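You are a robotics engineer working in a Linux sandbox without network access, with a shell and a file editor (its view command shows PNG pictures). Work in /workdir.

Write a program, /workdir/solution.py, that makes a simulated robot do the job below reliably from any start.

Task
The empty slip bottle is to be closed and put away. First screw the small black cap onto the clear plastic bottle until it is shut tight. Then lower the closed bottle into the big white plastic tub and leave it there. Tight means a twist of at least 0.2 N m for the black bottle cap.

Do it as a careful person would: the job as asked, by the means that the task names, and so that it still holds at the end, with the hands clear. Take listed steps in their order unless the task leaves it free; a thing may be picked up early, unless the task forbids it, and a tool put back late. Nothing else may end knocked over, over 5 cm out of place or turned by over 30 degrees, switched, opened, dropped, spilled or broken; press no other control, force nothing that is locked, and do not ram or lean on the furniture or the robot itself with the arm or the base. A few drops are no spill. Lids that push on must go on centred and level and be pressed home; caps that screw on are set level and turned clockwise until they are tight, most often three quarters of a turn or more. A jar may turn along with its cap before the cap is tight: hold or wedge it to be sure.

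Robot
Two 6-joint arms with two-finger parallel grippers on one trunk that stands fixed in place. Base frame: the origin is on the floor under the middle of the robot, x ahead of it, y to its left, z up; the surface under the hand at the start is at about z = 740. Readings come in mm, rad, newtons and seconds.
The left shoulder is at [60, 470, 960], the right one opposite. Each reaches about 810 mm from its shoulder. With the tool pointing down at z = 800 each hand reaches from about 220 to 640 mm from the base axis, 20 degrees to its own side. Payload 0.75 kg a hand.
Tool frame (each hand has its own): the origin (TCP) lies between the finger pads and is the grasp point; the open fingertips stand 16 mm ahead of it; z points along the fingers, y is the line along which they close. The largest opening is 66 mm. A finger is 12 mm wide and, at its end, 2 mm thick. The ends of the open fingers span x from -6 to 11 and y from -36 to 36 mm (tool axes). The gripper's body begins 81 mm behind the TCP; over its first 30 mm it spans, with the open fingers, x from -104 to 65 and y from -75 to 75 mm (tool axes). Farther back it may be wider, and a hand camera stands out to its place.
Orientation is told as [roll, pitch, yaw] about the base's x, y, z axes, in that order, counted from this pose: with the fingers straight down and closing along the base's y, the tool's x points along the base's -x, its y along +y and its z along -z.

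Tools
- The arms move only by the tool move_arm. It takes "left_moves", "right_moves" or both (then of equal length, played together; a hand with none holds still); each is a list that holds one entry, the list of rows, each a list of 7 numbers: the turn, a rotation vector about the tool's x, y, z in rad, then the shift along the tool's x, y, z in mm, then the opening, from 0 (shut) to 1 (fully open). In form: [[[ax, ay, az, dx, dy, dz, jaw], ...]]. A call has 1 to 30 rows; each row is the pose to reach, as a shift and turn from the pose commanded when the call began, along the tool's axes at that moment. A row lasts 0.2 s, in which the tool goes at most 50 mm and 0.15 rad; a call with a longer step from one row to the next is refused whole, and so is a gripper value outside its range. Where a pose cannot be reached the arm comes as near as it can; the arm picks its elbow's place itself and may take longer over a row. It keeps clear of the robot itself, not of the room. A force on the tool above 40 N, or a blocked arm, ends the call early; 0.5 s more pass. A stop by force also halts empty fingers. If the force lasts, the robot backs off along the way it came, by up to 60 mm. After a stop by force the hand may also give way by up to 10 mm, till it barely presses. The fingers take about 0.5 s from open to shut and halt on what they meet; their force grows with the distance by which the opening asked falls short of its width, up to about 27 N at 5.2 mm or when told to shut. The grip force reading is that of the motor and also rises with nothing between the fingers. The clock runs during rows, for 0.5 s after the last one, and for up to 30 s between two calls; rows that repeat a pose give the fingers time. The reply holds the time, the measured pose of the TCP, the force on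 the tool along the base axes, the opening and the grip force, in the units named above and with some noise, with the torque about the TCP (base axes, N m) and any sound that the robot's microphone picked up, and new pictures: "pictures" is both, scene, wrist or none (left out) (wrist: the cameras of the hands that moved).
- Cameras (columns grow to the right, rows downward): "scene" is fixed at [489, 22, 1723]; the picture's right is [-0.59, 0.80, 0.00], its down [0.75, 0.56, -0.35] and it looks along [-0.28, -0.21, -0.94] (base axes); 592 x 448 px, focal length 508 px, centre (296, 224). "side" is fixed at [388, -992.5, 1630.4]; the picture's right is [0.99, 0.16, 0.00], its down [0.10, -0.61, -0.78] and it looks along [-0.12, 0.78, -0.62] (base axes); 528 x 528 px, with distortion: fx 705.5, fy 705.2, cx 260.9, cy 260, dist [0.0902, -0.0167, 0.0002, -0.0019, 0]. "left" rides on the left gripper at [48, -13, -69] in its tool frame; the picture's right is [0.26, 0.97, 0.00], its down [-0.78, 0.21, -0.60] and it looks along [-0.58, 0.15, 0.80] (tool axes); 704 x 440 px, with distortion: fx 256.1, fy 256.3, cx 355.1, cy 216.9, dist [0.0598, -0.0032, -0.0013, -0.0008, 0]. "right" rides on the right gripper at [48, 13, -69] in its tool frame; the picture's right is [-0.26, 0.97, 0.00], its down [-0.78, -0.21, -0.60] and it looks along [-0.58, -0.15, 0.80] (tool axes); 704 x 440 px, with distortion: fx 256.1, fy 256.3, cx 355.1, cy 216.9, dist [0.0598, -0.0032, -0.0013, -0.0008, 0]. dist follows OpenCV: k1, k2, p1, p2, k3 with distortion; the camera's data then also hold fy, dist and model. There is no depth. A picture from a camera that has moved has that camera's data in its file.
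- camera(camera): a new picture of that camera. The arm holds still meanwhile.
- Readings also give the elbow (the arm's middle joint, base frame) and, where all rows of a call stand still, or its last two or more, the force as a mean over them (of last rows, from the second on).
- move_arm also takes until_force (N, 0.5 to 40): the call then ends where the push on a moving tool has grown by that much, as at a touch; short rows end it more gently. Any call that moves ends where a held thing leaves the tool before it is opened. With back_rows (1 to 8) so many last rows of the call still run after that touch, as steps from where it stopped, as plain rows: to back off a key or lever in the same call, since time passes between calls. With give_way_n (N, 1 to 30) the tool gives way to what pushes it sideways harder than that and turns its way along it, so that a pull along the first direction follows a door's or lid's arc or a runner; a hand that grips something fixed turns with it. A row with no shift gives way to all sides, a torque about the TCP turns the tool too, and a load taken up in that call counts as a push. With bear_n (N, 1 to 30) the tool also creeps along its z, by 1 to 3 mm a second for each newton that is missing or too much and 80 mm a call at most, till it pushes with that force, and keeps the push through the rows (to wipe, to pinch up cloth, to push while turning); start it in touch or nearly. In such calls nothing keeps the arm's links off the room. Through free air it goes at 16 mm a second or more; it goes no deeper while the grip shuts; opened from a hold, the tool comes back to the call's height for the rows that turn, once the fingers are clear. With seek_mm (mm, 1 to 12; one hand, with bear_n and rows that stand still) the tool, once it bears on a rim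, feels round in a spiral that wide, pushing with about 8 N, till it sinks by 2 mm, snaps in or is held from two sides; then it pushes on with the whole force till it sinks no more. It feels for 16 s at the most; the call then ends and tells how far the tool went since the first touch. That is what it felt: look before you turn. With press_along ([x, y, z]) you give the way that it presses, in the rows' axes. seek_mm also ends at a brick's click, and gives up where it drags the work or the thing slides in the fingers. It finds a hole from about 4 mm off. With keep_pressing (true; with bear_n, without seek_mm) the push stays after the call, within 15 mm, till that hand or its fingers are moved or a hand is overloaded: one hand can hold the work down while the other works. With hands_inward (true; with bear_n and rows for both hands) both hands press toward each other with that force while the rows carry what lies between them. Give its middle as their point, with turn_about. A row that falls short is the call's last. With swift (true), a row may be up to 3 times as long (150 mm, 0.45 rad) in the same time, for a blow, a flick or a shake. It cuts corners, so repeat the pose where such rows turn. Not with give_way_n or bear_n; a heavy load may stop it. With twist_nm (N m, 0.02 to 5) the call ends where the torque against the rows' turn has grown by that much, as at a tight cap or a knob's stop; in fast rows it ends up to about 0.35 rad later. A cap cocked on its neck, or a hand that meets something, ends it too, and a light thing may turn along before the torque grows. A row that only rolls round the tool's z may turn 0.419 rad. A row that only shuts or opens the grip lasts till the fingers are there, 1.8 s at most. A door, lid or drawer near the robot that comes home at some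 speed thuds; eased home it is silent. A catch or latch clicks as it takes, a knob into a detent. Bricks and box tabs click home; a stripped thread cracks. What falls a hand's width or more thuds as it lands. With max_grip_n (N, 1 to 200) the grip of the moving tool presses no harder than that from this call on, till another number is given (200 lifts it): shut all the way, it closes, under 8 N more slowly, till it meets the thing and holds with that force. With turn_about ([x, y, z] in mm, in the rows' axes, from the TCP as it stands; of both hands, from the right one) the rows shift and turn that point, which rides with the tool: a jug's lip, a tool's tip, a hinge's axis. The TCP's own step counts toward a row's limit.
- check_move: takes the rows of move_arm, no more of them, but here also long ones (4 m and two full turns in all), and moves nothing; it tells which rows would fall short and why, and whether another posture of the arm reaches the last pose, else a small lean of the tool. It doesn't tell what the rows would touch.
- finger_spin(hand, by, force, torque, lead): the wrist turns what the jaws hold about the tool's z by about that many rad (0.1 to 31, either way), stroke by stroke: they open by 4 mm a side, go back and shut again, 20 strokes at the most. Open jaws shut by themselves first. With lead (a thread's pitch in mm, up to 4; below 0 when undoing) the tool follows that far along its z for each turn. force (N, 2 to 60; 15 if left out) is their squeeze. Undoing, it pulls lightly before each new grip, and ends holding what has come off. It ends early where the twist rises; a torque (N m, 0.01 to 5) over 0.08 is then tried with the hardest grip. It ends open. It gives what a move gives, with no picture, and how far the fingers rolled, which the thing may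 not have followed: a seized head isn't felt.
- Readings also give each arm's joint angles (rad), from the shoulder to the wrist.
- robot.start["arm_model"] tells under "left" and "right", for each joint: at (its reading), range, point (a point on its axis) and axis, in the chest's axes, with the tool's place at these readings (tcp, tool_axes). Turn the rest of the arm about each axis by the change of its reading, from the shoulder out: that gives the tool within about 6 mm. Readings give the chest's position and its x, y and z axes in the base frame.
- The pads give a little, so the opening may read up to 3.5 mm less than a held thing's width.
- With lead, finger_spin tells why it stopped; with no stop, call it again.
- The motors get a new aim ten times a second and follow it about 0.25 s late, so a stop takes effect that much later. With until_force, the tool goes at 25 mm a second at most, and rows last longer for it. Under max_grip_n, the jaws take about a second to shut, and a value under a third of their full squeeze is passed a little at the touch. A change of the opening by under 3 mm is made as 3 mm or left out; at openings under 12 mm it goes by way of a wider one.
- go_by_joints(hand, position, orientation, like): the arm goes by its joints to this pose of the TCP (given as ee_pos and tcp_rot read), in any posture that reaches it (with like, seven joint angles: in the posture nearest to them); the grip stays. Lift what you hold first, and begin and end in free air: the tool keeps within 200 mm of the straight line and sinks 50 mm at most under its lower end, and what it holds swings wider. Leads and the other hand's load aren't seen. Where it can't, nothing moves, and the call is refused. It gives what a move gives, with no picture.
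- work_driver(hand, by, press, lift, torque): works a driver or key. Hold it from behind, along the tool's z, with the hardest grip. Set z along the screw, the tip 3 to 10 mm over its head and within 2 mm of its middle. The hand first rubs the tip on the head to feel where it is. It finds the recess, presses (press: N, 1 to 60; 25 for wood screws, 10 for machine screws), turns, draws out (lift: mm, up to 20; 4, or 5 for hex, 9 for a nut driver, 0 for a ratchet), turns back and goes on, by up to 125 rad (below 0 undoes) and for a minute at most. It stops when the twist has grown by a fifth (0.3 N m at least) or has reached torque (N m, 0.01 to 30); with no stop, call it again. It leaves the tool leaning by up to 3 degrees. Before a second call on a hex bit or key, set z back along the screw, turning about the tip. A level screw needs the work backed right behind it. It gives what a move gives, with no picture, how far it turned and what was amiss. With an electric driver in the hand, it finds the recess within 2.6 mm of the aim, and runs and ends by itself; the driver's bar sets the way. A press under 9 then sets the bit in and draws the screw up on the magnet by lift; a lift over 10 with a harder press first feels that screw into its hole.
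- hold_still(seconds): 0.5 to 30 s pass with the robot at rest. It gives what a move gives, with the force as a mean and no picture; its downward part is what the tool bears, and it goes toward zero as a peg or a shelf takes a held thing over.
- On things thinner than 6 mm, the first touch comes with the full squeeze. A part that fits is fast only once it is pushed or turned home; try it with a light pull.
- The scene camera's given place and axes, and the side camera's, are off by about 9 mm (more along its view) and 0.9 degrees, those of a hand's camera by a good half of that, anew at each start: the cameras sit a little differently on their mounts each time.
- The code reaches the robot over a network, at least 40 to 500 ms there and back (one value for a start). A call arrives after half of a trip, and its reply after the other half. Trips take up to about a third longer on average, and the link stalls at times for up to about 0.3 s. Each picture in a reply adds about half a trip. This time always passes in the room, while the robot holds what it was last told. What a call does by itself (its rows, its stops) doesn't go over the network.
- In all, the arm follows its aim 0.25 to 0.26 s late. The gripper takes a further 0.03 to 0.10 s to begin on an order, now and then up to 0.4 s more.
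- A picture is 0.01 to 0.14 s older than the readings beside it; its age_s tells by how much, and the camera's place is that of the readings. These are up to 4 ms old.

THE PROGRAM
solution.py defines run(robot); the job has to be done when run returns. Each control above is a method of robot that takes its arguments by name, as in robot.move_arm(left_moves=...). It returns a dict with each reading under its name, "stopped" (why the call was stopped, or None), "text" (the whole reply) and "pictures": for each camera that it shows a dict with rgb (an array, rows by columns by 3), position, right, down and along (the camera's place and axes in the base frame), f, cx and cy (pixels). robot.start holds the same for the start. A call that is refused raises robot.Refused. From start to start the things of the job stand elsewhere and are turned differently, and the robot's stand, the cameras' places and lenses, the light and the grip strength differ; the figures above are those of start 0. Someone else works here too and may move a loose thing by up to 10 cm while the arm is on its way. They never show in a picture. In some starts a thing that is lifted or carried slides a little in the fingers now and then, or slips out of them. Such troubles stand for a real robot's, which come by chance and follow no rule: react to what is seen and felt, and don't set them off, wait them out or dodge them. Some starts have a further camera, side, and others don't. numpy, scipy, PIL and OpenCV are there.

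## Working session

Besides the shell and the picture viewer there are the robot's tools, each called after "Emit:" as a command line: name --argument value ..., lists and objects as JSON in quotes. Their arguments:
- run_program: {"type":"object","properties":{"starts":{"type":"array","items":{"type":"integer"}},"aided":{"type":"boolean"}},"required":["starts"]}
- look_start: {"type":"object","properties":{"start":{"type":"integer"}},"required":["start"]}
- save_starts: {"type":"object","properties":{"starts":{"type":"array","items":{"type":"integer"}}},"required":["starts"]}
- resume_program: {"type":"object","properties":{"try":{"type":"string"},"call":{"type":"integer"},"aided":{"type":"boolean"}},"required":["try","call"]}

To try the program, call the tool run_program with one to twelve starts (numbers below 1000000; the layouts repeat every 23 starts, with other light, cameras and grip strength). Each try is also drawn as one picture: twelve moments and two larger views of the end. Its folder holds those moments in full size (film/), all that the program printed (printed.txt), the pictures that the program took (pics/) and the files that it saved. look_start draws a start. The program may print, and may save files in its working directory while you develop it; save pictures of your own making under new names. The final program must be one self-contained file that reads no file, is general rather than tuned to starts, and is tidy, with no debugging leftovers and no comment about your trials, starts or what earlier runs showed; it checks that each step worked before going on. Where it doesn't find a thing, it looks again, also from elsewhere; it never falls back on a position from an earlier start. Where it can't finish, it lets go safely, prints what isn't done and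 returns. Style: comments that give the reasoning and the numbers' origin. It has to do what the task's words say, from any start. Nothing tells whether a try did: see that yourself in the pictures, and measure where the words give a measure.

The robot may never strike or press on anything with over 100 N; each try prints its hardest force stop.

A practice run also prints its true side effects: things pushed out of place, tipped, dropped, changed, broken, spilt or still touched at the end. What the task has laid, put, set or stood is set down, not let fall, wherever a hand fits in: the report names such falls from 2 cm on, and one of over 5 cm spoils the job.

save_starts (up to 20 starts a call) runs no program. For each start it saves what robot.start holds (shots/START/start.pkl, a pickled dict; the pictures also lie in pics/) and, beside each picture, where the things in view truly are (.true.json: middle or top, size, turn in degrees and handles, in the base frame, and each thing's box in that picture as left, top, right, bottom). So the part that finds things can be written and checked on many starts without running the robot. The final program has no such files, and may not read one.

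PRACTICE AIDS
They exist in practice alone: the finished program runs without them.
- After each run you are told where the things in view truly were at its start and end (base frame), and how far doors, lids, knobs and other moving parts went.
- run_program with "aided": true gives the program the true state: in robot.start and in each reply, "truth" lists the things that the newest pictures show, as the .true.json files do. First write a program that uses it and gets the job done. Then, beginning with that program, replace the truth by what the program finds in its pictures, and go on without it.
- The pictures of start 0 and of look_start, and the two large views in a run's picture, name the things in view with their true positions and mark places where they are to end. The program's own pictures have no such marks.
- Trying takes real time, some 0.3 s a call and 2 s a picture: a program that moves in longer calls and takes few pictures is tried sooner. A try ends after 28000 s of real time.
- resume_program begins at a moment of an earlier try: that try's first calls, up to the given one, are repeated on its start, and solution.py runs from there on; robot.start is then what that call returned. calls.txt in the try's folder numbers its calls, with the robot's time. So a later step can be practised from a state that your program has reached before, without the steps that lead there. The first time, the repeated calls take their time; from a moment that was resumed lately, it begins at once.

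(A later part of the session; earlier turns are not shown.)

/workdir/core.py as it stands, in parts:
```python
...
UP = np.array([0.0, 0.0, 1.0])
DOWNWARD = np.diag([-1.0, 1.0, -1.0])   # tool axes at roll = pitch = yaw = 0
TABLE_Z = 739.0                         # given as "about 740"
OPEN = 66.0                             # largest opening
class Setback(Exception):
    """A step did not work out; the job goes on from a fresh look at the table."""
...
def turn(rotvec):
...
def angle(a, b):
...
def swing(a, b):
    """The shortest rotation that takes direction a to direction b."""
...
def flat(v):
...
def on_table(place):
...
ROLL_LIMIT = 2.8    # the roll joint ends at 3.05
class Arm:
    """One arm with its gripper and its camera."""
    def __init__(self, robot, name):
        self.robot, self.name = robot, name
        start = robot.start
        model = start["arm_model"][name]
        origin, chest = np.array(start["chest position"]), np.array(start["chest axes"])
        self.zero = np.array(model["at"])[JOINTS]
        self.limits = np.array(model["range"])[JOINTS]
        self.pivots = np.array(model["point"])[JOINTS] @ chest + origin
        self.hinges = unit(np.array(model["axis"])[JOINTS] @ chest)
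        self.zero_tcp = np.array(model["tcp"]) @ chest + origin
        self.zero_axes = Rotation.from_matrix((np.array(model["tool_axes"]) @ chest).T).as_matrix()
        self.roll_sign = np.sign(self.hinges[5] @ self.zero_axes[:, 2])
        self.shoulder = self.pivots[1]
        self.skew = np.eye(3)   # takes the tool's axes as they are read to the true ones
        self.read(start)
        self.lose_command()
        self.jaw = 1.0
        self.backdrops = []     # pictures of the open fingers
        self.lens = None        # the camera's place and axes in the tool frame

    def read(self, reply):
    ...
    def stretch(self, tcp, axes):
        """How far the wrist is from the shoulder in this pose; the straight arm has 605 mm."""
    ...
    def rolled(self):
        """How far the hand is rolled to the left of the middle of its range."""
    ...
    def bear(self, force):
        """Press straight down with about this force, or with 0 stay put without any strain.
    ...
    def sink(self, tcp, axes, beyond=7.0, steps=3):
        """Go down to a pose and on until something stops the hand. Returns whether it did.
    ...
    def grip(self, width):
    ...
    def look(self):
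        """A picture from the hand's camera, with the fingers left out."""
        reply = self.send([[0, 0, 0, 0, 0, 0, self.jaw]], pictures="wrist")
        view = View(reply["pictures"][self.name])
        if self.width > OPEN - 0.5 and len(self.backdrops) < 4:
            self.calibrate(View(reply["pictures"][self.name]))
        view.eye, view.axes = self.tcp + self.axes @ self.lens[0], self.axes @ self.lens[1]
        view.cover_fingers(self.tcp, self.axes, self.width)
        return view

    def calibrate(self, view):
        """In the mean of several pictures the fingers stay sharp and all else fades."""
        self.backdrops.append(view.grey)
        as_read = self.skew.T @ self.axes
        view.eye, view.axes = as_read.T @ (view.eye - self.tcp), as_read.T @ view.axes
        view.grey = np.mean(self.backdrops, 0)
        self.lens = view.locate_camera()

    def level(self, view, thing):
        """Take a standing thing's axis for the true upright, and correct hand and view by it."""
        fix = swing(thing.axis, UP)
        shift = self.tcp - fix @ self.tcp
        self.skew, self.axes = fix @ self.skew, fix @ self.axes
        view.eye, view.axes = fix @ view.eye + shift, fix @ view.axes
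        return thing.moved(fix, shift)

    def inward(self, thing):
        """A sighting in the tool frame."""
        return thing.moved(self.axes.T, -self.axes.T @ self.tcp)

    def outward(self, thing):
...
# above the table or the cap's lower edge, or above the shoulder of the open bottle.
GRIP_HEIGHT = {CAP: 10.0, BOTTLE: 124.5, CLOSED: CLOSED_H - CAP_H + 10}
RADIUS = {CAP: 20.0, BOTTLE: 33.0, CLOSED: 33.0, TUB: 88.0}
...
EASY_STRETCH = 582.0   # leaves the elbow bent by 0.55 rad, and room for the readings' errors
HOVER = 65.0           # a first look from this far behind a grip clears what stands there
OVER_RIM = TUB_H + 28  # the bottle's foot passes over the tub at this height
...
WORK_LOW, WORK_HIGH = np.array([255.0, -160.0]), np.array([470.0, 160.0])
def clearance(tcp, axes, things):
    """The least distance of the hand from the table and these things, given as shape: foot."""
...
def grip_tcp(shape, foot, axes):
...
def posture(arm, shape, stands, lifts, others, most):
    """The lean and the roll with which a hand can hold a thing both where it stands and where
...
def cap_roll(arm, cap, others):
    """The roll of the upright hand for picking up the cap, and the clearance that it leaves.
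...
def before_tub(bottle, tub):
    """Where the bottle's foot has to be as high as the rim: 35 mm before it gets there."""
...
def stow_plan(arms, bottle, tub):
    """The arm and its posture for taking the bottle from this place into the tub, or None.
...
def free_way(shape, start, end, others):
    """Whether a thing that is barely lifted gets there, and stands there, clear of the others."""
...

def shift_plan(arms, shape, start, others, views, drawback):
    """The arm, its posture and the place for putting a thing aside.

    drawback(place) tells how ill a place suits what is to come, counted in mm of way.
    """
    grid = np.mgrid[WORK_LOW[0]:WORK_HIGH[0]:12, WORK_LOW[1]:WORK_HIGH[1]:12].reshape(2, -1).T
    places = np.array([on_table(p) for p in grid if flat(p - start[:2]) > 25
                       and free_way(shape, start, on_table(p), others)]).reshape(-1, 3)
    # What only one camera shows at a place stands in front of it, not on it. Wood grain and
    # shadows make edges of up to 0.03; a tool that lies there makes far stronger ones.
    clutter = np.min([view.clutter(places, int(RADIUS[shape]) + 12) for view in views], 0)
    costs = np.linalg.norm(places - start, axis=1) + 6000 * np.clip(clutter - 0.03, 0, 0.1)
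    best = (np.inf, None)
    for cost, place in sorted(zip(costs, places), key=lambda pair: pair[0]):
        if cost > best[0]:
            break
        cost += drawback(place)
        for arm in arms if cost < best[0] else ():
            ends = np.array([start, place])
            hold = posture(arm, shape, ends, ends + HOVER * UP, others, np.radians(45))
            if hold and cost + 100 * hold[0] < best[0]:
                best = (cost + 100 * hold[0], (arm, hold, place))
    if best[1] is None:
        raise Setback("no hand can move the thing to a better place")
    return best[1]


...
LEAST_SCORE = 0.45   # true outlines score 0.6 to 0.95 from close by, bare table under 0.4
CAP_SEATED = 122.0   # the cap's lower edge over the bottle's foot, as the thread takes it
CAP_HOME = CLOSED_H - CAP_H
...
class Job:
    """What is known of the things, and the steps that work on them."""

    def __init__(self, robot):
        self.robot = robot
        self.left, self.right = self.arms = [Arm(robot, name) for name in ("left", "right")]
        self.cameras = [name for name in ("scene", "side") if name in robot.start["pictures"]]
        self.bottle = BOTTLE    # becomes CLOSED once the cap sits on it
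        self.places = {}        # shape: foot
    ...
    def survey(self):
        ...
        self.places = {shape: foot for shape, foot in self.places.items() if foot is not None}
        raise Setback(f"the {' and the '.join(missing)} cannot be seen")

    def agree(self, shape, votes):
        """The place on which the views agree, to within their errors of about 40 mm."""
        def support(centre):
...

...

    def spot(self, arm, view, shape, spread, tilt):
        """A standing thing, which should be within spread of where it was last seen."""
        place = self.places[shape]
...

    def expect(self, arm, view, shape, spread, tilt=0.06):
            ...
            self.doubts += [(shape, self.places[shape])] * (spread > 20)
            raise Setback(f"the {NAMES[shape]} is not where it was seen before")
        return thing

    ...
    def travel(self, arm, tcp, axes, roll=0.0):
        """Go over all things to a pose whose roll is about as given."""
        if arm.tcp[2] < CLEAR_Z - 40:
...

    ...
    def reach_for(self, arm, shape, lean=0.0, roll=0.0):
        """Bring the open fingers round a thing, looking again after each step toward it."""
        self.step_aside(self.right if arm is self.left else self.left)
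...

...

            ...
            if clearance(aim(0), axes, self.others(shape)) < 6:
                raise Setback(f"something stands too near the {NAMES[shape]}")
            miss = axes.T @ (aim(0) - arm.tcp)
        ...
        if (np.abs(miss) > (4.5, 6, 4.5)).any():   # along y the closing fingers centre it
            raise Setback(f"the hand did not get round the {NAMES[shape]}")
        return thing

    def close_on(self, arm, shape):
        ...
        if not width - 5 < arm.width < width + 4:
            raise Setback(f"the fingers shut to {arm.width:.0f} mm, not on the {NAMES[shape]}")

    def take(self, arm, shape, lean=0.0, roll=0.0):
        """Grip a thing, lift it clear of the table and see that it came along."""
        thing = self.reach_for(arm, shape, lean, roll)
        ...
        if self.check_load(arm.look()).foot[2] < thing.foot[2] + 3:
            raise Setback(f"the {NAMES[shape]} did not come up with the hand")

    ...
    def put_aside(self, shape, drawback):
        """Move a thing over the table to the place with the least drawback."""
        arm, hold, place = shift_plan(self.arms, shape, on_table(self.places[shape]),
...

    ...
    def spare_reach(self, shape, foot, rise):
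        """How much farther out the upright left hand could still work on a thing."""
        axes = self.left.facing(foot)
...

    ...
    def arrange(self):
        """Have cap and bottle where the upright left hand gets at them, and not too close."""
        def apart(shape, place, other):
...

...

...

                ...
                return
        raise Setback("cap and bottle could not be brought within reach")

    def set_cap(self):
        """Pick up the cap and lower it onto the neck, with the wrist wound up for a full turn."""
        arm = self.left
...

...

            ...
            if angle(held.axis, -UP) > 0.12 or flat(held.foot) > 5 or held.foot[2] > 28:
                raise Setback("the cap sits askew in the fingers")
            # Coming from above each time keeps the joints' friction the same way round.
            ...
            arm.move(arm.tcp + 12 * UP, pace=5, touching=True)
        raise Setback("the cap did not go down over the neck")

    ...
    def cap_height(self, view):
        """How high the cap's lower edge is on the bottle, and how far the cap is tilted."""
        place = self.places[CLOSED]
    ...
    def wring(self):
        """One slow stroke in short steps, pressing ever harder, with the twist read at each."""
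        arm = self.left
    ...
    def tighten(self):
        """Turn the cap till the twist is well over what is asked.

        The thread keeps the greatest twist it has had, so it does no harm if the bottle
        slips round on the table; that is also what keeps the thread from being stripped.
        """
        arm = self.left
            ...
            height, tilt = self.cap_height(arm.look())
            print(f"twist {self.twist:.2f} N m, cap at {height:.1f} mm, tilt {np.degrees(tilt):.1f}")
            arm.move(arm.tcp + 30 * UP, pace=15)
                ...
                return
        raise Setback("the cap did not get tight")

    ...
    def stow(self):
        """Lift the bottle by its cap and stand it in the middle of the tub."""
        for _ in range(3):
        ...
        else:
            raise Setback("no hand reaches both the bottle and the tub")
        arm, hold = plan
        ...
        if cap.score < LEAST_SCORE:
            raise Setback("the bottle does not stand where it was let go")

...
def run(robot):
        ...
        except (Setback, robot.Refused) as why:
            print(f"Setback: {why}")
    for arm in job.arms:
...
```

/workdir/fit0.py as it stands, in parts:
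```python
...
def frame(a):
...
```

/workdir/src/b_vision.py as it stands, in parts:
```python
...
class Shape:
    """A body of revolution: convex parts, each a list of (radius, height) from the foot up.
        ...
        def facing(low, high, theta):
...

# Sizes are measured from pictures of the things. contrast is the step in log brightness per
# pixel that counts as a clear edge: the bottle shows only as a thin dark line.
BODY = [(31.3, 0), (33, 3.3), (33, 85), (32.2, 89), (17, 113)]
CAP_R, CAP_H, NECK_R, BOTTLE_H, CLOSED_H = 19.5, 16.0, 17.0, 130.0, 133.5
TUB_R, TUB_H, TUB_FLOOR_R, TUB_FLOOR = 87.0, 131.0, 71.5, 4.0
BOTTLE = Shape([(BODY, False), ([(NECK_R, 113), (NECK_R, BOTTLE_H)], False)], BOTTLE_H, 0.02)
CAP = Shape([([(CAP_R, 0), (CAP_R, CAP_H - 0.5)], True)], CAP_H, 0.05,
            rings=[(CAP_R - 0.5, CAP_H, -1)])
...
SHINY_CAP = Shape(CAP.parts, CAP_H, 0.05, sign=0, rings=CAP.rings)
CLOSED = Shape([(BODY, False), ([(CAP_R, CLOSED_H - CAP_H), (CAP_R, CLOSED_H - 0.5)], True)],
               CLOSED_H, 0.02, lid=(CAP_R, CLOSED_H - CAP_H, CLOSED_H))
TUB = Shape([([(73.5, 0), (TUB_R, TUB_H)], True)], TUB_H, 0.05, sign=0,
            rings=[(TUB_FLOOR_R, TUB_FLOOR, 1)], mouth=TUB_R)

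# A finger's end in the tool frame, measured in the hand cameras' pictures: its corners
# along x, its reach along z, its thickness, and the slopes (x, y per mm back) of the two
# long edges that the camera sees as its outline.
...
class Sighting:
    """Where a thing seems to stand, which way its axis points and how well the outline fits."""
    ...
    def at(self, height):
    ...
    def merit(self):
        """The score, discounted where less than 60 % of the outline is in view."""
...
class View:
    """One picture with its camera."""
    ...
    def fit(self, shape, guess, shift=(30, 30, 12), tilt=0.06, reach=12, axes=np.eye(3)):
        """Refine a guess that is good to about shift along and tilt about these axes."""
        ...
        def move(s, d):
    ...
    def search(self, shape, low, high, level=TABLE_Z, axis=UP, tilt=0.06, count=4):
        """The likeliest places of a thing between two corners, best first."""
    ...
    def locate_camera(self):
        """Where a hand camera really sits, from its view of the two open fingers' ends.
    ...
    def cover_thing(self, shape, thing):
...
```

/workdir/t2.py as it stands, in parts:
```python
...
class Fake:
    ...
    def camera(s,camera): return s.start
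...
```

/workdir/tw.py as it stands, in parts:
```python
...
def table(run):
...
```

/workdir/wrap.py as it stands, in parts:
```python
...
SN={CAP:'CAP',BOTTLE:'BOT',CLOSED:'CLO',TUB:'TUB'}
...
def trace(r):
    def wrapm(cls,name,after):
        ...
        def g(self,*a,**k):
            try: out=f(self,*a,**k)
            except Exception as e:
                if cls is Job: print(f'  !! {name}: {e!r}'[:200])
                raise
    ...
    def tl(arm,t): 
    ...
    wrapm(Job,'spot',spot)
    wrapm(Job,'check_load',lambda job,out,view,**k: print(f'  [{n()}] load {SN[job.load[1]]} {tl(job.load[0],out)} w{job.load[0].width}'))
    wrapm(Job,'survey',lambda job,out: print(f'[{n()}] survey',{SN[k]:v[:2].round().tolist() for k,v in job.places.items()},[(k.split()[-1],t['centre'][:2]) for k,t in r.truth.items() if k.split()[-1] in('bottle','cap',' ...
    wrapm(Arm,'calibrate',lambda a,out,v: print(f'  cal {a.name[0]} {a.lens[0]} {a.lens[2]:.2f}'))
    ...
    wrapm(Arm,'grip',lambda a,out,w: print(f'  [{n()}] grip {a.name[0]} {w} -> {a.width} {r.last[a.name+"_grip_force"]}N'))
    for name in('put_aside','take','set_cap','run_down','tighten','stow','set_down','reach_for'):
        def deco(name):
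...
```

```bash
cd /workdir; python3 - <<'E'
p='src/c_arm.py'; s=open(p).read()
s=s.replace('''        self.backdrops = []     # pictures of the open fingers
        self.lens = None        # the camera's place and axes in the tool frame
''','''        self.lens = None, None, -1.0   # the camera's place and axes in the tool frame, and a score
''')
s=s.replace('''        if self.width > OPEN - 0.5 and len(self.backdrops) < 4:
            self.calibrate(View(reply["pictures"][self.name]))
''','''        if self.jaw == 1 and self.lens[2] < 0.8:   # a sound fit scores 0.7 to 0.97
            self.calibrate(view)
''')
a=s.index('        """In the mean of several'); b=s.index('    def level')
s=s[:a]+'''        as_read = self.skew.T @ self.axes
        view.eye, view.axes = as_read.T @ (view.eye - self.tcp), as_read.T @ view.axes
        self.lens = max(self.lens, view.locate_camera(), key=lambda lens: lens[2])

'''+s[b:]
s+='''

class Load:
    """A thing in a hand."""

    def __init__(self, arm, shape, thing):
        self.arm, self.shape = arm, shape
        self.held = arm.inward(thing)   # how it sits in the tool frame
        self.home = thing.foot          # where to put it down should a step fail

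    def now(self):
        return self.arm.outward(self.held)

    def pose(self, foot):
        """The hand's pose that has the thing upright with its foot here."""
        axes = self.arm.facing(foot, roll=self.arm.rolled())
        axes = swing(axes @ self.held.axis, UP) @ axes
        return foot - axes @ self.held.foot, axes

    def carry(self, foot, pace=20):
        self.arm.move(*self.pose(foot), pace=pace)

    def look(self, by_cap=False):
        """Measure how the thing sits in the fingers, for it may have slid. Returns the view.

        Against the white tub the clear bottle has no outline to speak of, but its cap has.
        """
        view, axes = self.arm.look(), self.arm.axes
        shape, rise = (SHINY_CAP, CAP_HOME) if by_cap else (self.shape, 0)
        guess = Sighting(self.now().at(rise), self.now().axis)
        # Between flat pads it can only slide along them and turn about the line between them.
        found = view.fit(shape, guess, (4, 2, 4), (0.004, 0.04, 0.004), 12, axes)
        if found.score < LEAST_SCORE:
            found = view.fit(shape, guess, (10, 2, 10), (0.01, 0.25, 0.01), 30, axes)
        if found.score < LEAST_SCORE:
            raise Setback(f"the {NAMES[self.shape]} has shifted in the fingers")
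        view.cover_thing(CAP, Sighting(found.at(shape.height - CAP_H), found.axis))
        found.foot = found.at(-rise)
        self.held = self.arm.inward(found)
        return view
'''
s=s.replace('''    def inward(self, thing):
        """A sighting in the tool frame."""''','''    def inward(self, thing):
        """A sighting in the tool frame."""''')
open(p,'w').write(s)

p='src/b_vision.py'; s=open(p).read()
s=s.replace('''            rings=[(TUB_FLOOR_R, TUB_FLOOR, 1)], mouth=TUB_R)
''','''            rings=[(TUB_FLOOR_R, TUB_FLOOR, 1)], mouth=TUB_R)
NAMES = {CAP: "cap", BOTTLE: "bottle", CLOSED: "bottle", TUB: "tub"}
LEAST_SCORE = 0.45   # true outlines score 0.6 to 0.95 from close by, bare table under 0.4
''')
s=s.replace('''TUB_R, TUB_H, TUB_FLOOR_R''','''CAP_HOME = CLOSED_H - CAP_H   # the tight cap's lower edge over the bottle's foot
TUB_R, TUB_H, TUB_FLOOR_R''',1)
s=s.replace('''CLOSED = Shape([(BODY, False), ([(CAP_R, CLOSED_H - CAP_H), (CAP_R, CLOSED_H - 0.5)], True)],
               CLOSED_H, 0.02, lid=(CAP_R, CLOSED_H - CAP_H, CLOSED_H))''','''CLOSED = Shape([(BODY, False), ([(CAP_R, CAP_HOME), (CAP_R, CLOSED_H - 0.5)], True)],
               CLOSED_H, 0.02, lid=(CAP_R, CAP_HOME, CLOSED_H))''')
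open(p,'w').write(s)

p='src/d_plan.py'; s=open(p).read()
s=s.replace("CLOSED: CLOSED_H - CAP_H + 10}","CLOSED: CAP_HOME + 10}")
a=s.index('def shift_plan')
s=s[:a]+'''def bare_places(shape, near, views):
    """Places to put a thing at, the best first, each with its cost in mm of way."""
    grid = np.mgrid[WORK_LOW[0]:WORK_HIGH[0]:12, WORK_LOW[1]:WORK_HIGH[1]:12].reshape(2, -1).T
    places = np.array([on_table(p) for p in grid if flat(p - near[:2]) > 25])
    # What only one camera shows at a place stands in front of it, not on it. Wood grain and
    # shadows make edges of up to 0.03; a tool that lies there makes far stronger ones.
    clutter = np.min([view.clutter(places, int(RADIUS[shape]) + 12) for view in views], 0)
    costs = np.linalg.norm(places - near, axis=1) + 6000 * np.clip(clutter - 0.03, 0, 0.1)
    return sorted(zip(costs, places), key=lambda pair: pair[0])


def shift_plan(arms, shape, start, others, views, drawback):
    """The arm, its posture and the place for putting a thing aside.

    drawback(place) tells how ill a place suits what is to come, counted in mm of way.
    """
    least, best = np.inf, None
    for cost, place in bare_places(shape, start, views):
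        if cost > least or not free_way(shape, start, place, others):
            continue
        cost += drawback(place)
        for arm in arms if cost < least else ():
            ends = np.array([start, place])
            hold = posture(arm, shape, ends, ends + HOVER * UP, others, np.radians(55))
            if hold and cost + 100 * hold[0] < least:
                least, best = cost + 100 * hold[0], (arm, hold, place)
    if best is None:
        raise Setback(f"no hand can move the {NAMES[shape]} to a better place")
    return best


def vacancy(load, others, views):
    """Where the load came from or, if there is no room any more, the next place that has."""
    for place in [load.home] + [place for _, place in bare_places(load.shape, load.home, views)]:
        place = np.r_[place[:2], load.home[2]]
        if (all(flat(place - foot) > RADIUS[load.shape] + RADIUS[other] + 15
                for other, foot in others.items())
                and clearance(*load.pose(place), others) > 10
                and load.arm.stretch(*load.pose(over(load.shape, place, others))) < 595):
            return place
    return load.home


def over(shape, place, others):
    """The point from which a thing that is carried high comes down to this place."""
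    return place + 170 * UP if shape is CAP else before_tub(place, others[TUB])
'''
open(p,'w').write(s)
E
cat > src/e_job.py <<'E'
# ---------------------------------------------------------------------------------------
# The job.
# ---------------------------------------------------------------------------------------

TABLE_LOW, TABLE_HIGH = (200, -450), (660, 340)   # all that the hands can get at
# Where a hand waits, and its roll there that turns its camera to the middle of the table.
ASIDE = {"left": ((270, 400, 1080), -0.9), "right": ((270, -430, 1080), 0.9)}
# Where the hands look from, in turn.
OUTLOOKS = [{"left": (285, 130, 1060), "right": (285, -170, 1060)},
            {"left": (330, 330, 1030), "right": (330, -370, 1030)},
            {"left": (390, 170, 1020), "right": (390, -210, 1020)},
            {"left": (210, 200, 1080), "right": (210, -240, 1080)}]
CLEAR_Z = 930.0      # a TCP at this height passes 40 mm over all three things
LOW_LIFT = 14.0      # what is put aside is lifted just clear of the table
CAP_SEATED = 122.0   # the cap's lower edge over the bottle's foot, as the thread takes it
# The table holds the bottle with about 0.012 N m for each N of pressure. The arm stops by
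# itself at a reading of 40 N, of which the joints' friction can make up 9.
RUN_FORCE, TIGHTEN_FORCE = 12.0, 31.0
# 0.2 N m is asked for. The mean of five readings is good to 0.02 N m.
SURE_TWIST, LEAST_TWIST = 0.28, 0.21


class Job:
    """What is known of the things, and the steps that work on them."""

    def __init__(self, robot):
        self.robot = robot
        self.left, self.right = self.arms = [Arm(robot, name) for name in ("left", "right")]
        self.cameras = [name for name in ("scene", "side") if name in robot.start["pictures"]]
        self.bottle = BOTTLE    # becomes CLOSED once the cap sits on it
        self.places = {}        # shape: foot
        self.doubts = []        # shapes and places at which a close look showed nothing
        self.views = []
        self.surveys = 0
        self.load = None
        self.free_twists = []   # twist readings with the thread running free
        self.twist = 0.0        # the greatest twist that the thread has been given
        self.stowed = False

    def others(self, shape):
        return {other: foot for other, foot in self.places.items() if other is not shape}

    # Looking ------------------------------------------------------------------------------

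    def glance(self, votes):
        """Search a new picture of each camera for these things. Returns those that it misses."""
        views = [View(self.robot.camera(camera=name)["pictures"][name]) for name in self.cameras]
        tilts = [0.02] * len(views) + [0.06] * len(self.arms)   # the cameras' errors
        views += [self.load.look() if self.load and arm is self.load.arm else arm.look()
                  for arm in self.arms]
        self.views = views + self.views[:len(views)]
        missing = []
        for shape, found in votes.items():
            found += [view.search(shape, TABLE_LOW, TABLE_HIGH, tilt=tilt)
                      for view, tilt in zip(views, tilts)]
            place = self.agree(shape, found)
            if place is None:
                missing.append(NAMES[shape])
            else:
                self.places[shape] = place
        return missing

    def survey(self):
        """Find the things that stand on the table, looking from more places if need be."""
        votes = {shape: [] for shape in [self.bottle, TUB, CAP][:3 if self.bottle is BOTTLE else 2]
                 if not (self.load and shape is self.load.shape)}
        self.views = []
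        for _ in OUTLOOKS:
            outlook = OUTLOOKS[self.surveys % len(OUTLOOKS)]
            self.surveys += 1
            for arm in self.arms:
                self.travel(arm, np.array(outlook[arm.name], float), DOWNWARD)
            missing = self.glance(votes)
            if not missing:
                return
        raise Setback(f"the {' and the '.join(missing)} cannot be seen")

    def agree(self, shape, votes):
        """The place on which the views agree, to within their errors of about 40 mm."""
        def support(centre):
            backers = [max((s for s in found if flat(s.foot - centre) < 55),
                           key=Sighting.merit, default=Sighting(centre, UP)) for found in votes]
            weights = np.array([max(s.merit() - 0.35, 1e-6) for s in backers])
            place = on_table(weights @ [s.foot for s in backers] / weights.sum())
            doubts = sum(what is shape and flat(place - foot) < 45 for what, foot in self.doubts)
            return weights.sum() * 0.6 ** doubts, weights.sum(), place

        ranked = sorted((support(s.foot) for found in votes for s in found), key=lambda r: -r[0])
        return ranked[0][2] if ranked and ranked[0][1] > 0.45 else None

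    def spot(self, arm, view, shape, spread, tilt):
        """A standing thing, which should be within spread of where it was last seen."""
        place = self.places[shape]
        if spread > 20:
            found = view.search(shape, place[:2] - spread, place[:2] + spread, place[2], tilt=tilt)
        else:
            found = [view.fit(shape, Sighting(place, UP), shift=(8, 8, 8), tilt=tilt)]
        if not (found and found[0].score > LEAST_SCORE and found[0].share > 0.25
                and angle(found[0].axis, UP) < 0.2):
            return None
        thing = arm.level(view, found[0])
        if flat(thing.foot - place) > 1.5 * spread or abs(thing.foot[2] - TABLE_Z) > 30:
            return None
        self.places[shape] = thing.foot
        return thing

    def expect(self, arm, view, shape, spread, tilt=0.06):
        thing = self.spot(arm, view, shape, spread, tilt)
        if thing is None:
            self.doubts += [(shape, self.places[shape])] * (spread > 20)
            raise Setback(f"the {NAMES[shape]} is not where it was seen before")
        return thing

    # Taking and putting -------------------------------------------------------------------

    def travel(self, arm, tcp, axes, roll=0.0):
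        """Go over all things to a pose whose roll is about as given."""
        if arm.tcp[2] < CLEAR_Z - 15:   # back along the fingers, as the hand has come
            arm.move(arm.tcp + arm.axes[:, 2] * (CLEAR_Z - arm.tcp[2]) / arm.axes[2, 2], pace=25)
        if abs(arm.rolled() - roll) > 1.5:   # the shortest turn might cross the joint's stop
            arm.roll(arm.rolled() - roll)
        if np.linalg.norm(tcp - arm.tcp) > 10 or angle(axes[:, 0], arm.axes[:, 0]) > 0.15:
            arm.move(tcp, axes)

    def step_aside(self, arm):
        place, roll = ASIDE[arm.name]
        self.travel(arm, np.array(place, float), arm.facing(place, roll=roll), roll)

    def reach_for(self, arm, shape, lean=0.0, roll=0.0):
        """Bring the open fingers round a thing, looking again after each step toward it."""
        self.step_aside(self.right if arm is self.left else self.left)
        axes = arm.facing(self.places[shape], lean, roll)

        def aim(back):
            return grip_tcp(shape, self.places[shape], axes) - back * axes[:, 2]

        backs = [HOVER, 28, 0]
        if shape is CAP:   # first over the top of the bottle, which may stand next to it
            backs = [(CLEAR_Z - aim(0)[2]) / np.cos(lean), 90, 32, 0]
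        self.travel(arm, aim(backs[0]), axes, roll)
        offset = np.zeros(3)
        # A near miss is tried again from above: a reversal of the shoulder would overshoot.
        for step, back in enumerate(backs + [15, 0] * 2):
            if step:
                arm.move(aim(back) + offset, axes, pace=20 if back else 8, touching=not back)
            view, spread = arm.look(), 12 if step else 45
            # The flat cap tells the upright badly; the bottle does if it is in view.
            tilt = 0.03 if step else 0.06
            if shape is CAP and self.spot(arm, view, BOTTLE, 45, 0.06):
                tilt = 0.01
            thing = self.expect(arm, view, shape, spread, tilt)
            if clearance(aim(0), axes, self.others(shape)) < 6:
                raise Setback(f"something stands too near the {NAMES[shape]}")
            if not back:
                miss = aim(0) - arm.tcp
                if (np.abs(axes.T @ miss) < (2, 3, 2.5)).all():   # the fingers centre it along y
                    return thing
                offset += np.clip(0.6 * miss, -3, 3)
        if (np.abs(axes.T @ miss) > (4, 6, 4.5)).any():
            raise Setback(f"the hand did not get round the {NAMES[shape]}")
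        return thing

    def close_on(self, arm, shape, thing):
        """Shut the fingers. They read 33 mm on the bare neck and 38.5 mm on the cap."""
        load = Load(arm, shape, thing)
        arm.grip(0)
        if shape is CLOSED and 30 < arm.width < 35:
            self.bottle, self.twist, self.places = BOTTLE, 0.0, {}
        if abs(arm.width - (33 if shape is BOTTLE else 38.5)) > 3.5:
            raise Setback(f"the fingers shut to {arm.width:.0f} mm, not on the {NAMES[shape]}")
        self.load = load

    def let_go(self, arm):
        arm.bear(0)
        self.load = None
        arm.grip(OPEN)

    def take(self, arm, shape, lean=0.0, roll=0.0):
        """Grip a thing, lift it clear of the table and see that it came along."""
        self.close_on(arm, shape, self.reach_for(arm, shape, lean, roll))
        lifted = arm.tcp + LOW_LIFT * UP
        for _ in range(3):   # the grip may have left the arm under strain
            arm.move(lifted, pace=6)
            if arm.tcp[2] > lifted[2] - 5:
                break
        self.load.look()
        if self.load.now().foot[2] < self.load.home[2] + 3:
            raise Setback(f"the {NAMES[shape]} did not come up with the hand")
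        return self.load

    def set_down(self):
        """Lower the load to its home till it stands, let go and draw back."""
        load, arm = self.load, self.load.arm
        if not arm.sink(*load.pose(load.home)):
            raise Setback(f"the {NAMES[load.shape]} found nothing to stand on")
        self.let_go(arm)
        self.places[load.shape] = load.now().foot
        arm.move(arm.tcp - 45 * arm.axes[:, 2], pace=15)

    def put_aside(self, shape, drawback):
        """Move a thing over the table to the place with the least drawback."""
        arm, hold, place = shift_plan(self.arms, shape, on_table(self.places[shape]),
                                      self.others(shape), self.views, drawback)
        load = self.take(arm, shape, *hold)
        load.home = np.r_[place[:2], load.home[2]]
        load.carry(load.home + LOW_LIFT * UP, pace=14)
        load.look()
        self.set_down()
        self.expect(arm, arm.look(), shape, 15)

    # Closing ------------------------------------------------------------------------------

    def spare_reach(self, shape, foot, rise):
        """How much farther out the upright left hand could still work on a thing."""
        axes = self.left.facing(foot)
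        return EASY_STRETCH - self.left.stretch(grip_tcp(shape, foot + rise * UP, axes), axes)

    def stow_drawback(self, place):
        plan = stow_plan(self.arms, place, on_table(self.places[TUB]))
        return 250 + flat(place - self.places[TUB]) if plan is None else 150 * plan[1][0]

    def arrange(self):
        """Have cap and bottle where the upright left hand gets at them, and not too close."""
        def apart(place, other):
            # 130 mm leave the hand's rail, 75 mm to a side, 20 mm from the bottle.
            gap = flat(place - self.places[other]) if other in self.places else np.inf
            return 20 * max(0, 130 - gap)

        def for_cap(place):
            return 20 * max(0, 20 - self.spare_reach(CAP, place, 165)) + apart(place, BOTTLE)

        def for_bottle(place):
            return (20 * max(0, 15 - self.spare_reach(self.bottle, place, HOVER))
                    + apart(place, CAP) + self.stow_drawback(place))

        for _ in range(4):
            loose = CAP in self.places
            if loose and self.spare_reach(CAP, self.places[CAP], 165) < 0:
                self.put_aside(CAP, for_cap)
            elif (self.spare_reach(self.bottle, self.places[self.bottle], HOVER) < 0
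                  or loose and cap_roll(self.left, self.places[CAP], self.others(CAP))[1] < 18):
                self.put_aside(self.bottle, for_bottle)
            else:
                return
        raise Setback("cap and bottle could not be brought within reach")

    def set_cap(self):
        """Pick up the cap and lower it onto the neck, with the wrist wound up for a full turn."""
        arm = self.left
        cap = self.take(arm, CAP, roll=cap_roll(arm, self.places[CAP], self.others(CAP))[0])
        axes = arm.facing(self.places[BOTTLE], roll=ROLL_LIMIT)

        def aim(height):
            return self.places[BOTTLE] + height * UP - axes @ cap.held.foot

        self.travel(arm, aim(BOTTLE_H + 45), axes, ROLL_LIMIT)
        self.expect(arm, cap.look(), BOTTLE, 45)
        for _ in range(6):
            # Coming from above each time keeps the joints' friction the same way round.
            for gap in (24, 14, 5):
                if (angle(cap.held.axis, -UP) > 0.12 or flat(cap.held.foot) > 5
                        or cap.held.foot[2] > 28):
                    raise Setback("the cap sits askew in the fingers")
                arm.move(aim(BOTTLE_H + gap), axes, pace=8)
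                bottle = self.expect(arm, cap.look(), BOTTLE, 12, 0.03)
            if flat(cap.now().foot - bottle.at(BOTTLE_H)) > 1.3:
                continue
            stopped = arm.sink(aim(CAP_SEATED), axes, beyond=5, steps=1)
            arm.bear(RUN_FORCE)
            # On the neck's rim it would stay 8 mm higher, and beside it nothing would stop it.
            if stopped and abs(arm.tcp[2] - aim(CAP_SEATED)[2]) < 4:
                self.load, self.bottle = None, CLOSED
                self.places = {CLOSED: self.places[BOTTLE], TUB: self.places[TUB]}
                return
            arm.move(np.r_[arm.tcp[:2], aim(BOTTLE_H + 10)[2]], pace=5, touching=True)
        raise Setback("the cap did not go down over the neck")

    def run_down(self):
        """One quick stroke of the wrist; the thread needs about 330 degrees to its seat."""
        arm = self.left
        self.free_twists = []
        while arm.rolled() > 0.1 - ROLL_LIMIT:
            arm.roll(min(0.6, arm.rolled() + ROLL_LIMIT), pace=0.3)
            self.free_twists.append(arm.twist)
        self.let_go(arm)
        arm.move(arm.tcp + 30 * UP, pace=15)

    def cap_height(self, view):
        """How high the cap's lower edge is on the bottle, and how far the cap is tilted."""
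        place = self.places[CLOSED]
        cap = view.fit(CAP, Sighting(place + CAP_HOME * UP, UP), shift=(4, 4, 5), tilt=0.05)
        view.cover_thing(CAP, cap)
        body = view.fit(BOTTLE, Sighting(place, UP), shift=(4, 4, 5), tilt=0.03)
        return (cap.foot - body.foot) @ body.axis, angle(cap.axis, body.axis)

    def wring(self):
        """One slow stroke in short steps, pressing ever harder, with the twist read at each."""
        arm = self.left
        idle = np.median(self.free_twists or [0.1])   # friction of the wrist and the free thread
        # The pads carry 1.05 to 1.3 times their squeeze before they slide down the cap, and
        # after 10 mm of that they would rub on the bottle and spoil the measurement.
        press, lowest = min(TIGHTEN_FORCE - 4, 1.05 * arm.squeeze), arm.tcp[2] - 6
        twists, firm = [], 0
        arm.bear(press)
        while self.twist < SURE_TWIST and arm.rolled() > 0.2 - ROLL_LIMIT and arm.tcp[2] > lowest:
            arm.roll(0.2, pace=0.1)
            twists.append(arm.twist - idle)
            self.twist = max(self.twist, sum(twists[-5:]) / 5)
            firm += twists[-1] > 0.14
            if firm >= 5 and self.twist < SURE_TWIST:
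                press, firm = min(press + 2, TIGHTEN_FORCE), 0
                arm.bear(press)

    def tighten(self):
        """Turn the cap till the twist is well over what is asked.

        The thread keeps the greatest twist it has had, so it does no harm if the bottle
        slips round on the table; that is also what keeps the thread from being stripped.
        """
        arm = self.left
        for enough in (0.25, 0.23, 0.22, LEAST_TWIST):
            self.close_on(arm, CLOSED, self.reach_for(arm, CLOSED, roll=ROLL_LIMIT))
            with suppress(Halt):   # a stop by force only ends this stroke
                self.wring()
            self.let_go(arm)
            arm.move(arm.tcp + 30 * UP, pace=15)
            view = arm.look()
            self.expect(arm, view, CLOSED, 20)
            height, tilt = self.cap_height(view)
            print(f"twist {self.twist:.2f} N m, cap at {height:.1f} mm, tilt {np.degrees(tilt):.1f}")
            if self.twist > enough:
                return
        raise Setback("the cap did not get tight")

    # Putting away -------------------------------------------------------------------------

    def stow(self):
        """Lift the bottle by its cap and stand it in the middle of the tub."""
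        for _ in range(3):
            tub = on_table(self.places[TUB])
            plan = stow_plan(self.arms, self.places[CLOSED], tub)
            if plan:
                break
            self.put_aside(CLOSED, self.stow_drawback)
        else:
            raise Setback("no hand reaches both the bottle and the tub")
        arm, hold = plan
        bottle = self.take(arm, CLOSED, *hold)
        self.glance({TUB: []})   # the bottle is to pass close by its rim
        if flat(self.places[TUB] - tub) > 30:
            raise Setback("the tub has been moved")
        bottle.carry(before_tub(bottle.home, tub), pace=25)
        self.places[TUB] = tub
        for rise, spread in ((OVER_RIM, 60), (OVER_RIM - 15, 15)):
            bottle.carry(self.places[TUB] + rise * UP)
            self.expect(arm, bottle.look(by_cap=True), TUB, spread, 0.02)
        bottle.home = self.places[TUB] + TUB_FLOOR * UP
        bottle.carry(bottle.home + 20 * UP)
        bottle.look(by_cap=True)
        self.set_down()
        self.stowed = True
        guess = Sighting(self.places[CLOSED] + CAP_HOME * UP, UP)
        cap = arm.look().fit(SHINY_CAP, guess, shift=(6, 6, 3), tilt=0.03)
        print(f"final cap {cap.score:.2f} {cap.foot - bottle.home} {np.degrees(angle(cap.axis, UP)):.1f}")
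        if cap.score < LEAST_SCORE:
            raise Setback("the bottle does not stand where it was let go")

    # The whole ----------------------------------------------------------------------------

    def put_back(self):
        load = self.load
        way = load.now().foot - load.home
        if flat(way) > 40 and way[2] > 60:
            # Whatever was not found may have been moved to where the load came from.
            with suppress(Setback):
                self.survey() if load.shape is CAP else self.glance({TUB: []})
            others = self.others(load.shape)
            load.home = vacancy(load, others, self.views)
            load.carry(over(load.shape, load.home, others))
        if np.linalg.norm(way) > 1.5 * LOW_LIFT:
            load.carry(load.home + LOW_LIFT * UP)
        self.set_down()

    def empty_hands(self):
        if self.load and self.load.arm.width > 25:
            self.put_back()
        self.load = None
        for arm in self.arms:
            if arm.jaw < 1:
                self.let_go(arm)

    def work(self):
        self.empty_hands()
        self.survey()
        if self.twist < LEAST_TWIST:
            self.arrange()
            if self.bottle is BOTTLE:
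                self.set_cap()
                self.run_down()
            self.tighten()
        self.stow()

    def withdraw(self):
        """However far the job has got, end with the hands empty and clear."""
        troubles = Setback, self.robot.Refused
        with suppress(*troubles):
            self.empty_hands()
        for arm in self.arms:
            if self.load and arm is self.load.arm:   # as a last resort, straight down
                with suppress(*troubles):
                    arm.sink(arm.tcp, arm.axes, beyond=10, steps=30)
            with suppress(*troubles):
                if arm.jaw < 1:
                    self.let_go(arm)
                self.step_aside(arm)


def run(robot):
    job = Job(robot)
    for _ in range(10):
        try:
            job.work()
        except (Setback, robot.Refused) as why:
            print(f"Setback: {why}")
        if job.stowed:
            break
    job.withdraw()
    if job.twist < LEAST_TWIST:
        print("Not done: the cap is not screwed on tight.")
    if not job.stowed:
        print("Not done: the bottle has not been stood in the tub.")
E
python3 - <<'E'
p='/workdir/wrap.py'; s=open(p).read()
a=s.index("    wrapm(Job,'check_load'"); b=s.index("    wrapm(Job,'survey'")
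s=s[:a]+'''    wrapm(Load,'look',lambda l,out,**k: print(f'  [{n()}] load {SN[l.shape]} {tl(l.arm,l.now())} w{l.arm.width}'))
    wrapm(Job,'glance',lambda job,out,v: print(f'  [{n()}] glance',out,{SN[k]:job.places[k][:2].round().tolist() for k in v if k in job.places}))
'''+s[b:]
s=s.replace("'set_down','reach_for')","'set_down','reach_for','put_back')").replace("if cls is Job:","if cls is not Arm:")
s=s.replace("f(self,*a,**k)\n            except","f(self,*a,**k)\n            except")
open(p,'w').write(s)
E
python3 build.py wrap.py; python3 -m pyflakes core.py 2>/dev/null
```

```text
(no output)
```

Emit:
run_program --starts '[25,26,27,28,29,30,31,32,33,34,35,20]' --aided true

```text
start 25: the program crashed; ended at 250 s after 121 calls; force stops 0; side effects: slip bottle/cap is still touched; picture: runs/017_start25/film.png
truly, at the start (base frame, mm): slip bottle middle [494.0, 180.0, 804.0], turned -21.0 degrees; reclaim tub middle [394.0, -125.0, 805.0], turned 177.0 degrees; black bottle cap middle [360.0, 190.0, 747.0], turned -90.0 degrees; wire scoring tool middle [473.0, 309.0, 746.0], turned -86.0 degrees; wooden spoon middle [512.0, 450.0, 747.0], turned -89.0 degrees; large clay slab middle [628.0, 355.0, 756.0], turned -85.0 degrees; slip brush middle [468.0, 520.0, 746.0], turned -93.0 degrees
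truly, at the end (base frame, mm): slip bottle middle [387.0, -124.0, 969.0], turned 93.0 degrees; reclaim tub middle [394.0, -125.0, 805.0], turned 177.0 degrees; black bottle cap middle [386.0, -123.0, 1029.0], turned -112.0 degrees; slip brush middle [468.0, 520.0, 746.0], turned -93.0 degrees; wire scoring tool middle [473.0, 309.0, 746.0], turned -86.0 degrees; wooden spoon middle [512.0, 450.0, 747.0], turned -89.0 degrees; slip jar middle [729.0, -67.0, 806.0], turned -92.0 degrees
                                                                                                                                                                                                                                                                                                                                                                                                                                                                                                                                                                                                                                                                                                                                                                                                                                                                                                                                                                                                                                                                                                                                                                                                                                                                                                                                              
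Traceback (most recent call last):
  File "solution.py", line 1318, in run
    try: _run(r)
         ~~~~^^^
  File "solution.py", line 1255, in run
    job.work()
    ~~~~~~~~^^
  File "solution.py", line 1234, in work
    self.stow()
    ~~~~~~~~~^^
  File "solution.py", line 1302, in g
    return f(self,*a,**k)
  File "solution.py", line 1189, in stow
    self.expect(arm, bottle.look(by_cap=True), TUB, spread, 0.02)
                     ~~~~~~~~~~~^^^^^^^^^^^^^
  File "solution.py", line 1277, in g
    try: out=f(self,*a,**k)
             ~^^^^^^^^^^^^^
  File "solution.py", line 674, in look
    found = view.fit(shape, guess, (4, 2, 4), (0.004, 0.04, 0.004), 12, axes)
  File "solution.py", line 1311, in fit
    out=f0(self,shape,guess,*a,**k); FITS.append((n(),SN[shape],self.eye.copy(),self.axes.copy(),out.foot,out.axis,out.score,out.share)); return out
                                                      ~~^^^^^^^
KeyError: <<run_path>.Shape object at 0x7f450a78d1d0>

start 26: the program crashed; ended at 198 s after 109 calls; force stops 0; side effects: slip bottle/cap is still touched; picture: runs/017_start26/film.png
truly, at the start (base frame, mm): slip bottle middle [443.0, -17.0, 804.0], turned -27.0 degrees; reclaim tub middle [407.0, -242.0, 805.0], turned 6.0 degrees; black bottle cap middle [360.0, 140.0, 747.0], turned -90.0 degrees; wire scoring tool middle [473.0, 259.0, 746.0], turned -86.0 degrees
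truly, at the end (base frame, mm): slip bottle middle [401.0, -244.0, 964.0], turned -105.0 degrees; reclaim tub middle [407.0, -242.0, 805.0], turned 6.0 degrees; black bottle cap middle [401.0, -243.0, 1025.0], turned -60.0 degrees; slip brush middle [468.0, 470.0, 746.0], turned -93.0 degrees; wooden spoon middle [512.0, 400.0, 747.0], turned -89.0 degrees; wire scoring tool middle [473.0, 259.0, 746.0], turned -86.0 degrees; slip jar middle [729.0, -117.0, 806.0], turned -92.0 degrees
                                                                                                                                                                                                                                                                                                                                                                                                                                                                                                                                                                                                                                                                                                                                                                                                                                                                                                                                                                                                                                                                                                                                                                                                                                                                                                                                              
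Traceback (most recent call last):
  File "solution.py", line 1318, in run
    try: _run(r)
         ~~~~^^^
  File "solution.py", line 1255, in run
    job.work()
    ~~~~~~~~^^
  File "solution.py", line 1234, in work
    self.stow()
    ~~~~~~~~~^^
  File "solution.py", line 1302, in g
    return f(self,*a,**k)
  File "solution.py", line 1189, in stow
    self.expect(arm, bottle.look(by_cap=True), TUB, spread, 0.02)
                     ~~~~~~~~~~~^^^^^^^^^^^^^
  File "solution.py", line 1277, in g
    try: out=f(self,*a,**k)
             ~^^^^^^^^^^^^^
  File "solution.py", line 674, in look
    found = view.fit(shape, guess, (4, 2, 4), (0.004, 0.04, 0.004), 12, axes)
  File "solution.py", line 1311, in fit
    out=f0(self,shape,guess,*a,**k); FITS.append((n(),SN[shape],self.eye.copy(),self.axes.copy(),out.foot,out.axis,out.score,out.share)); return out
                                                      ~~^^^^^^^
KeyError: <<run_path>.Shape object at 0x7faf798851d0>

start 27: the program crashed; ended at 217 s after 123 calls; force stops 2, the hardest at 40 N; side effects: slip bottle/cap is still touched; picture: runs/017_start27/film.png
truly, at the start (base frame, mm): slip bottle middle [384.0, 29.0, 804.0], turned -80.0 degrees; reclaim tub middle [405.0, -182.0, 805.0], turned 145.0 degrees; black bottle cap middle [360.0, 140.0, 747.0], turned -90.0 degrees; wire scoring tool middle [473.0, 259.0, 746.0], turned -86.0 degrees
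truly, at the end (base frame, mm): slip bottle middle [409.0, -184.0, 965.0], turned 94.0 degrees; reclaim tub middle [405.0, -182.0, 805.0], turned 145.0 degrees; black bottle cap middle [408.0, -185.0, 1025.0], turned -133.0 degrees; slip brush middle [468.0, 470.0, 746.0], turned -93.0 degrees; slip jar middle [729.0, -117.0, 806.0], turned -92.0 degrees; wire scoring tool middle [473.0, 259.0, 746.0], turned -86.0 degrees; wooden spoon middle [512.0, 400.0, 747.0], turned -89.0 degrees
                                                                                                                                                                                                                                                                                                                                                                                                                                                                                                                                                                                                                                                                                                                                                                                                                                                                                                                                                                                                                                                                                                                                                                                                                                                                                                                                              
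Traceback (most recent call last):
  File "solution.py", line 1318, in run
    try: _run(r)
         ~~~~^^^
  File "solution.py", line 1255, in run
    job.work()
    ~~~~~~~~^^
  File "solution.py", line 1234, in work
    self.stow()
    ~~~~~~~~~^^
  File "solution.py", line 1302, in g
    return f(self,*a,**k)
  File "solution.py", line 1189, in stow
    self.expect(arm, bottle.look(by_cap=True), TUB, spread, 0.02)
                     ~~~~~~~~~~~^^^^^^^^^^^^^
  File "solution.py", line 1277, in g
    try: out=f(self,*a,**k)
             ~^^^^^^^^^^^^^
  File "solution.py", line 674, in look
    found = view.fit(shape, guess, (4, 2, 4), (0.004, 0.04, 0.004), 12, axes)
  File "solution.py", line 1311, in fit
    out=f0(self,shape,guess,*a,**k); FITS.append((n(),SN[shape],self.eye.copy(),self.axes.copy(),out.foot,out.axis,out.score,out.share)); return out
                                                      ~~^^^^^^^
KeyError: <<run_path>.Shape object at 0x7f22a36891d0>

start 28: the program crashed; ended at 279 s after 138 calls; force stops 0; side effects: slip bottle/cap is still touched; picture: runs/017_start28/film.png
truly, at the start (base frame, mm): slip bottle middle [258.0, -48.0, 804.0], turned 23.0 degrees; reclaim tub middle [291.0, -311.0, 805.0], turned 14.0 degrees; slip brush middle [418.0, 420.0, 746.0], turned -93.0 degrees; wooden spoon middle [462.0, 350.0, 747.0], turned -89.0 degrees; black engobe brush middle [418.0, 650.0, 746.0], turned -88.0 degrees; clay lid middle [582.0, 405.0, 756.0], turned -90.0 degrees; wire scoring tool middle [423.0, 209.0, 746.0], turned -86.0 degrees; plywood work board middle [612.0, 335.0, 744.0], turned -88.0 degrees; plaster dish middle [662.0, 565.0, 765.0], turned -90.0 degrees; large clay slab middle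 [578.0, 255.0, 756.0], turned -85.0 degrees; clay knob middle [658.0, 350.0, 762.0], turned -90.0 degrees; clay beaker middle [595.0, 775.0, 842.0], turned -90.0 degrees
truly, at the end (base frame, mm): slip bottle middle [294.0, -314.0, 967.0], turned 109.0 degrees; reclaim tub middle [291.0, -311.0, 805.0], turned 14.0 degrees; black bottle cap middle [292.0, -316.0, 1027.0], turned 176.0 degrees; slip brush middle [418.0, 420.0, 746.0], turned -93.0 degrees; wooden spoon middle [462.0, 350.0, 747.0], turned -89.0 degrees; wire scoring tool middle [423.0, 209.0, 746.0], turned -86.0 degrees; black engobe brush middle [418.0, 650.0, 746.0], turned -88.0 degrees
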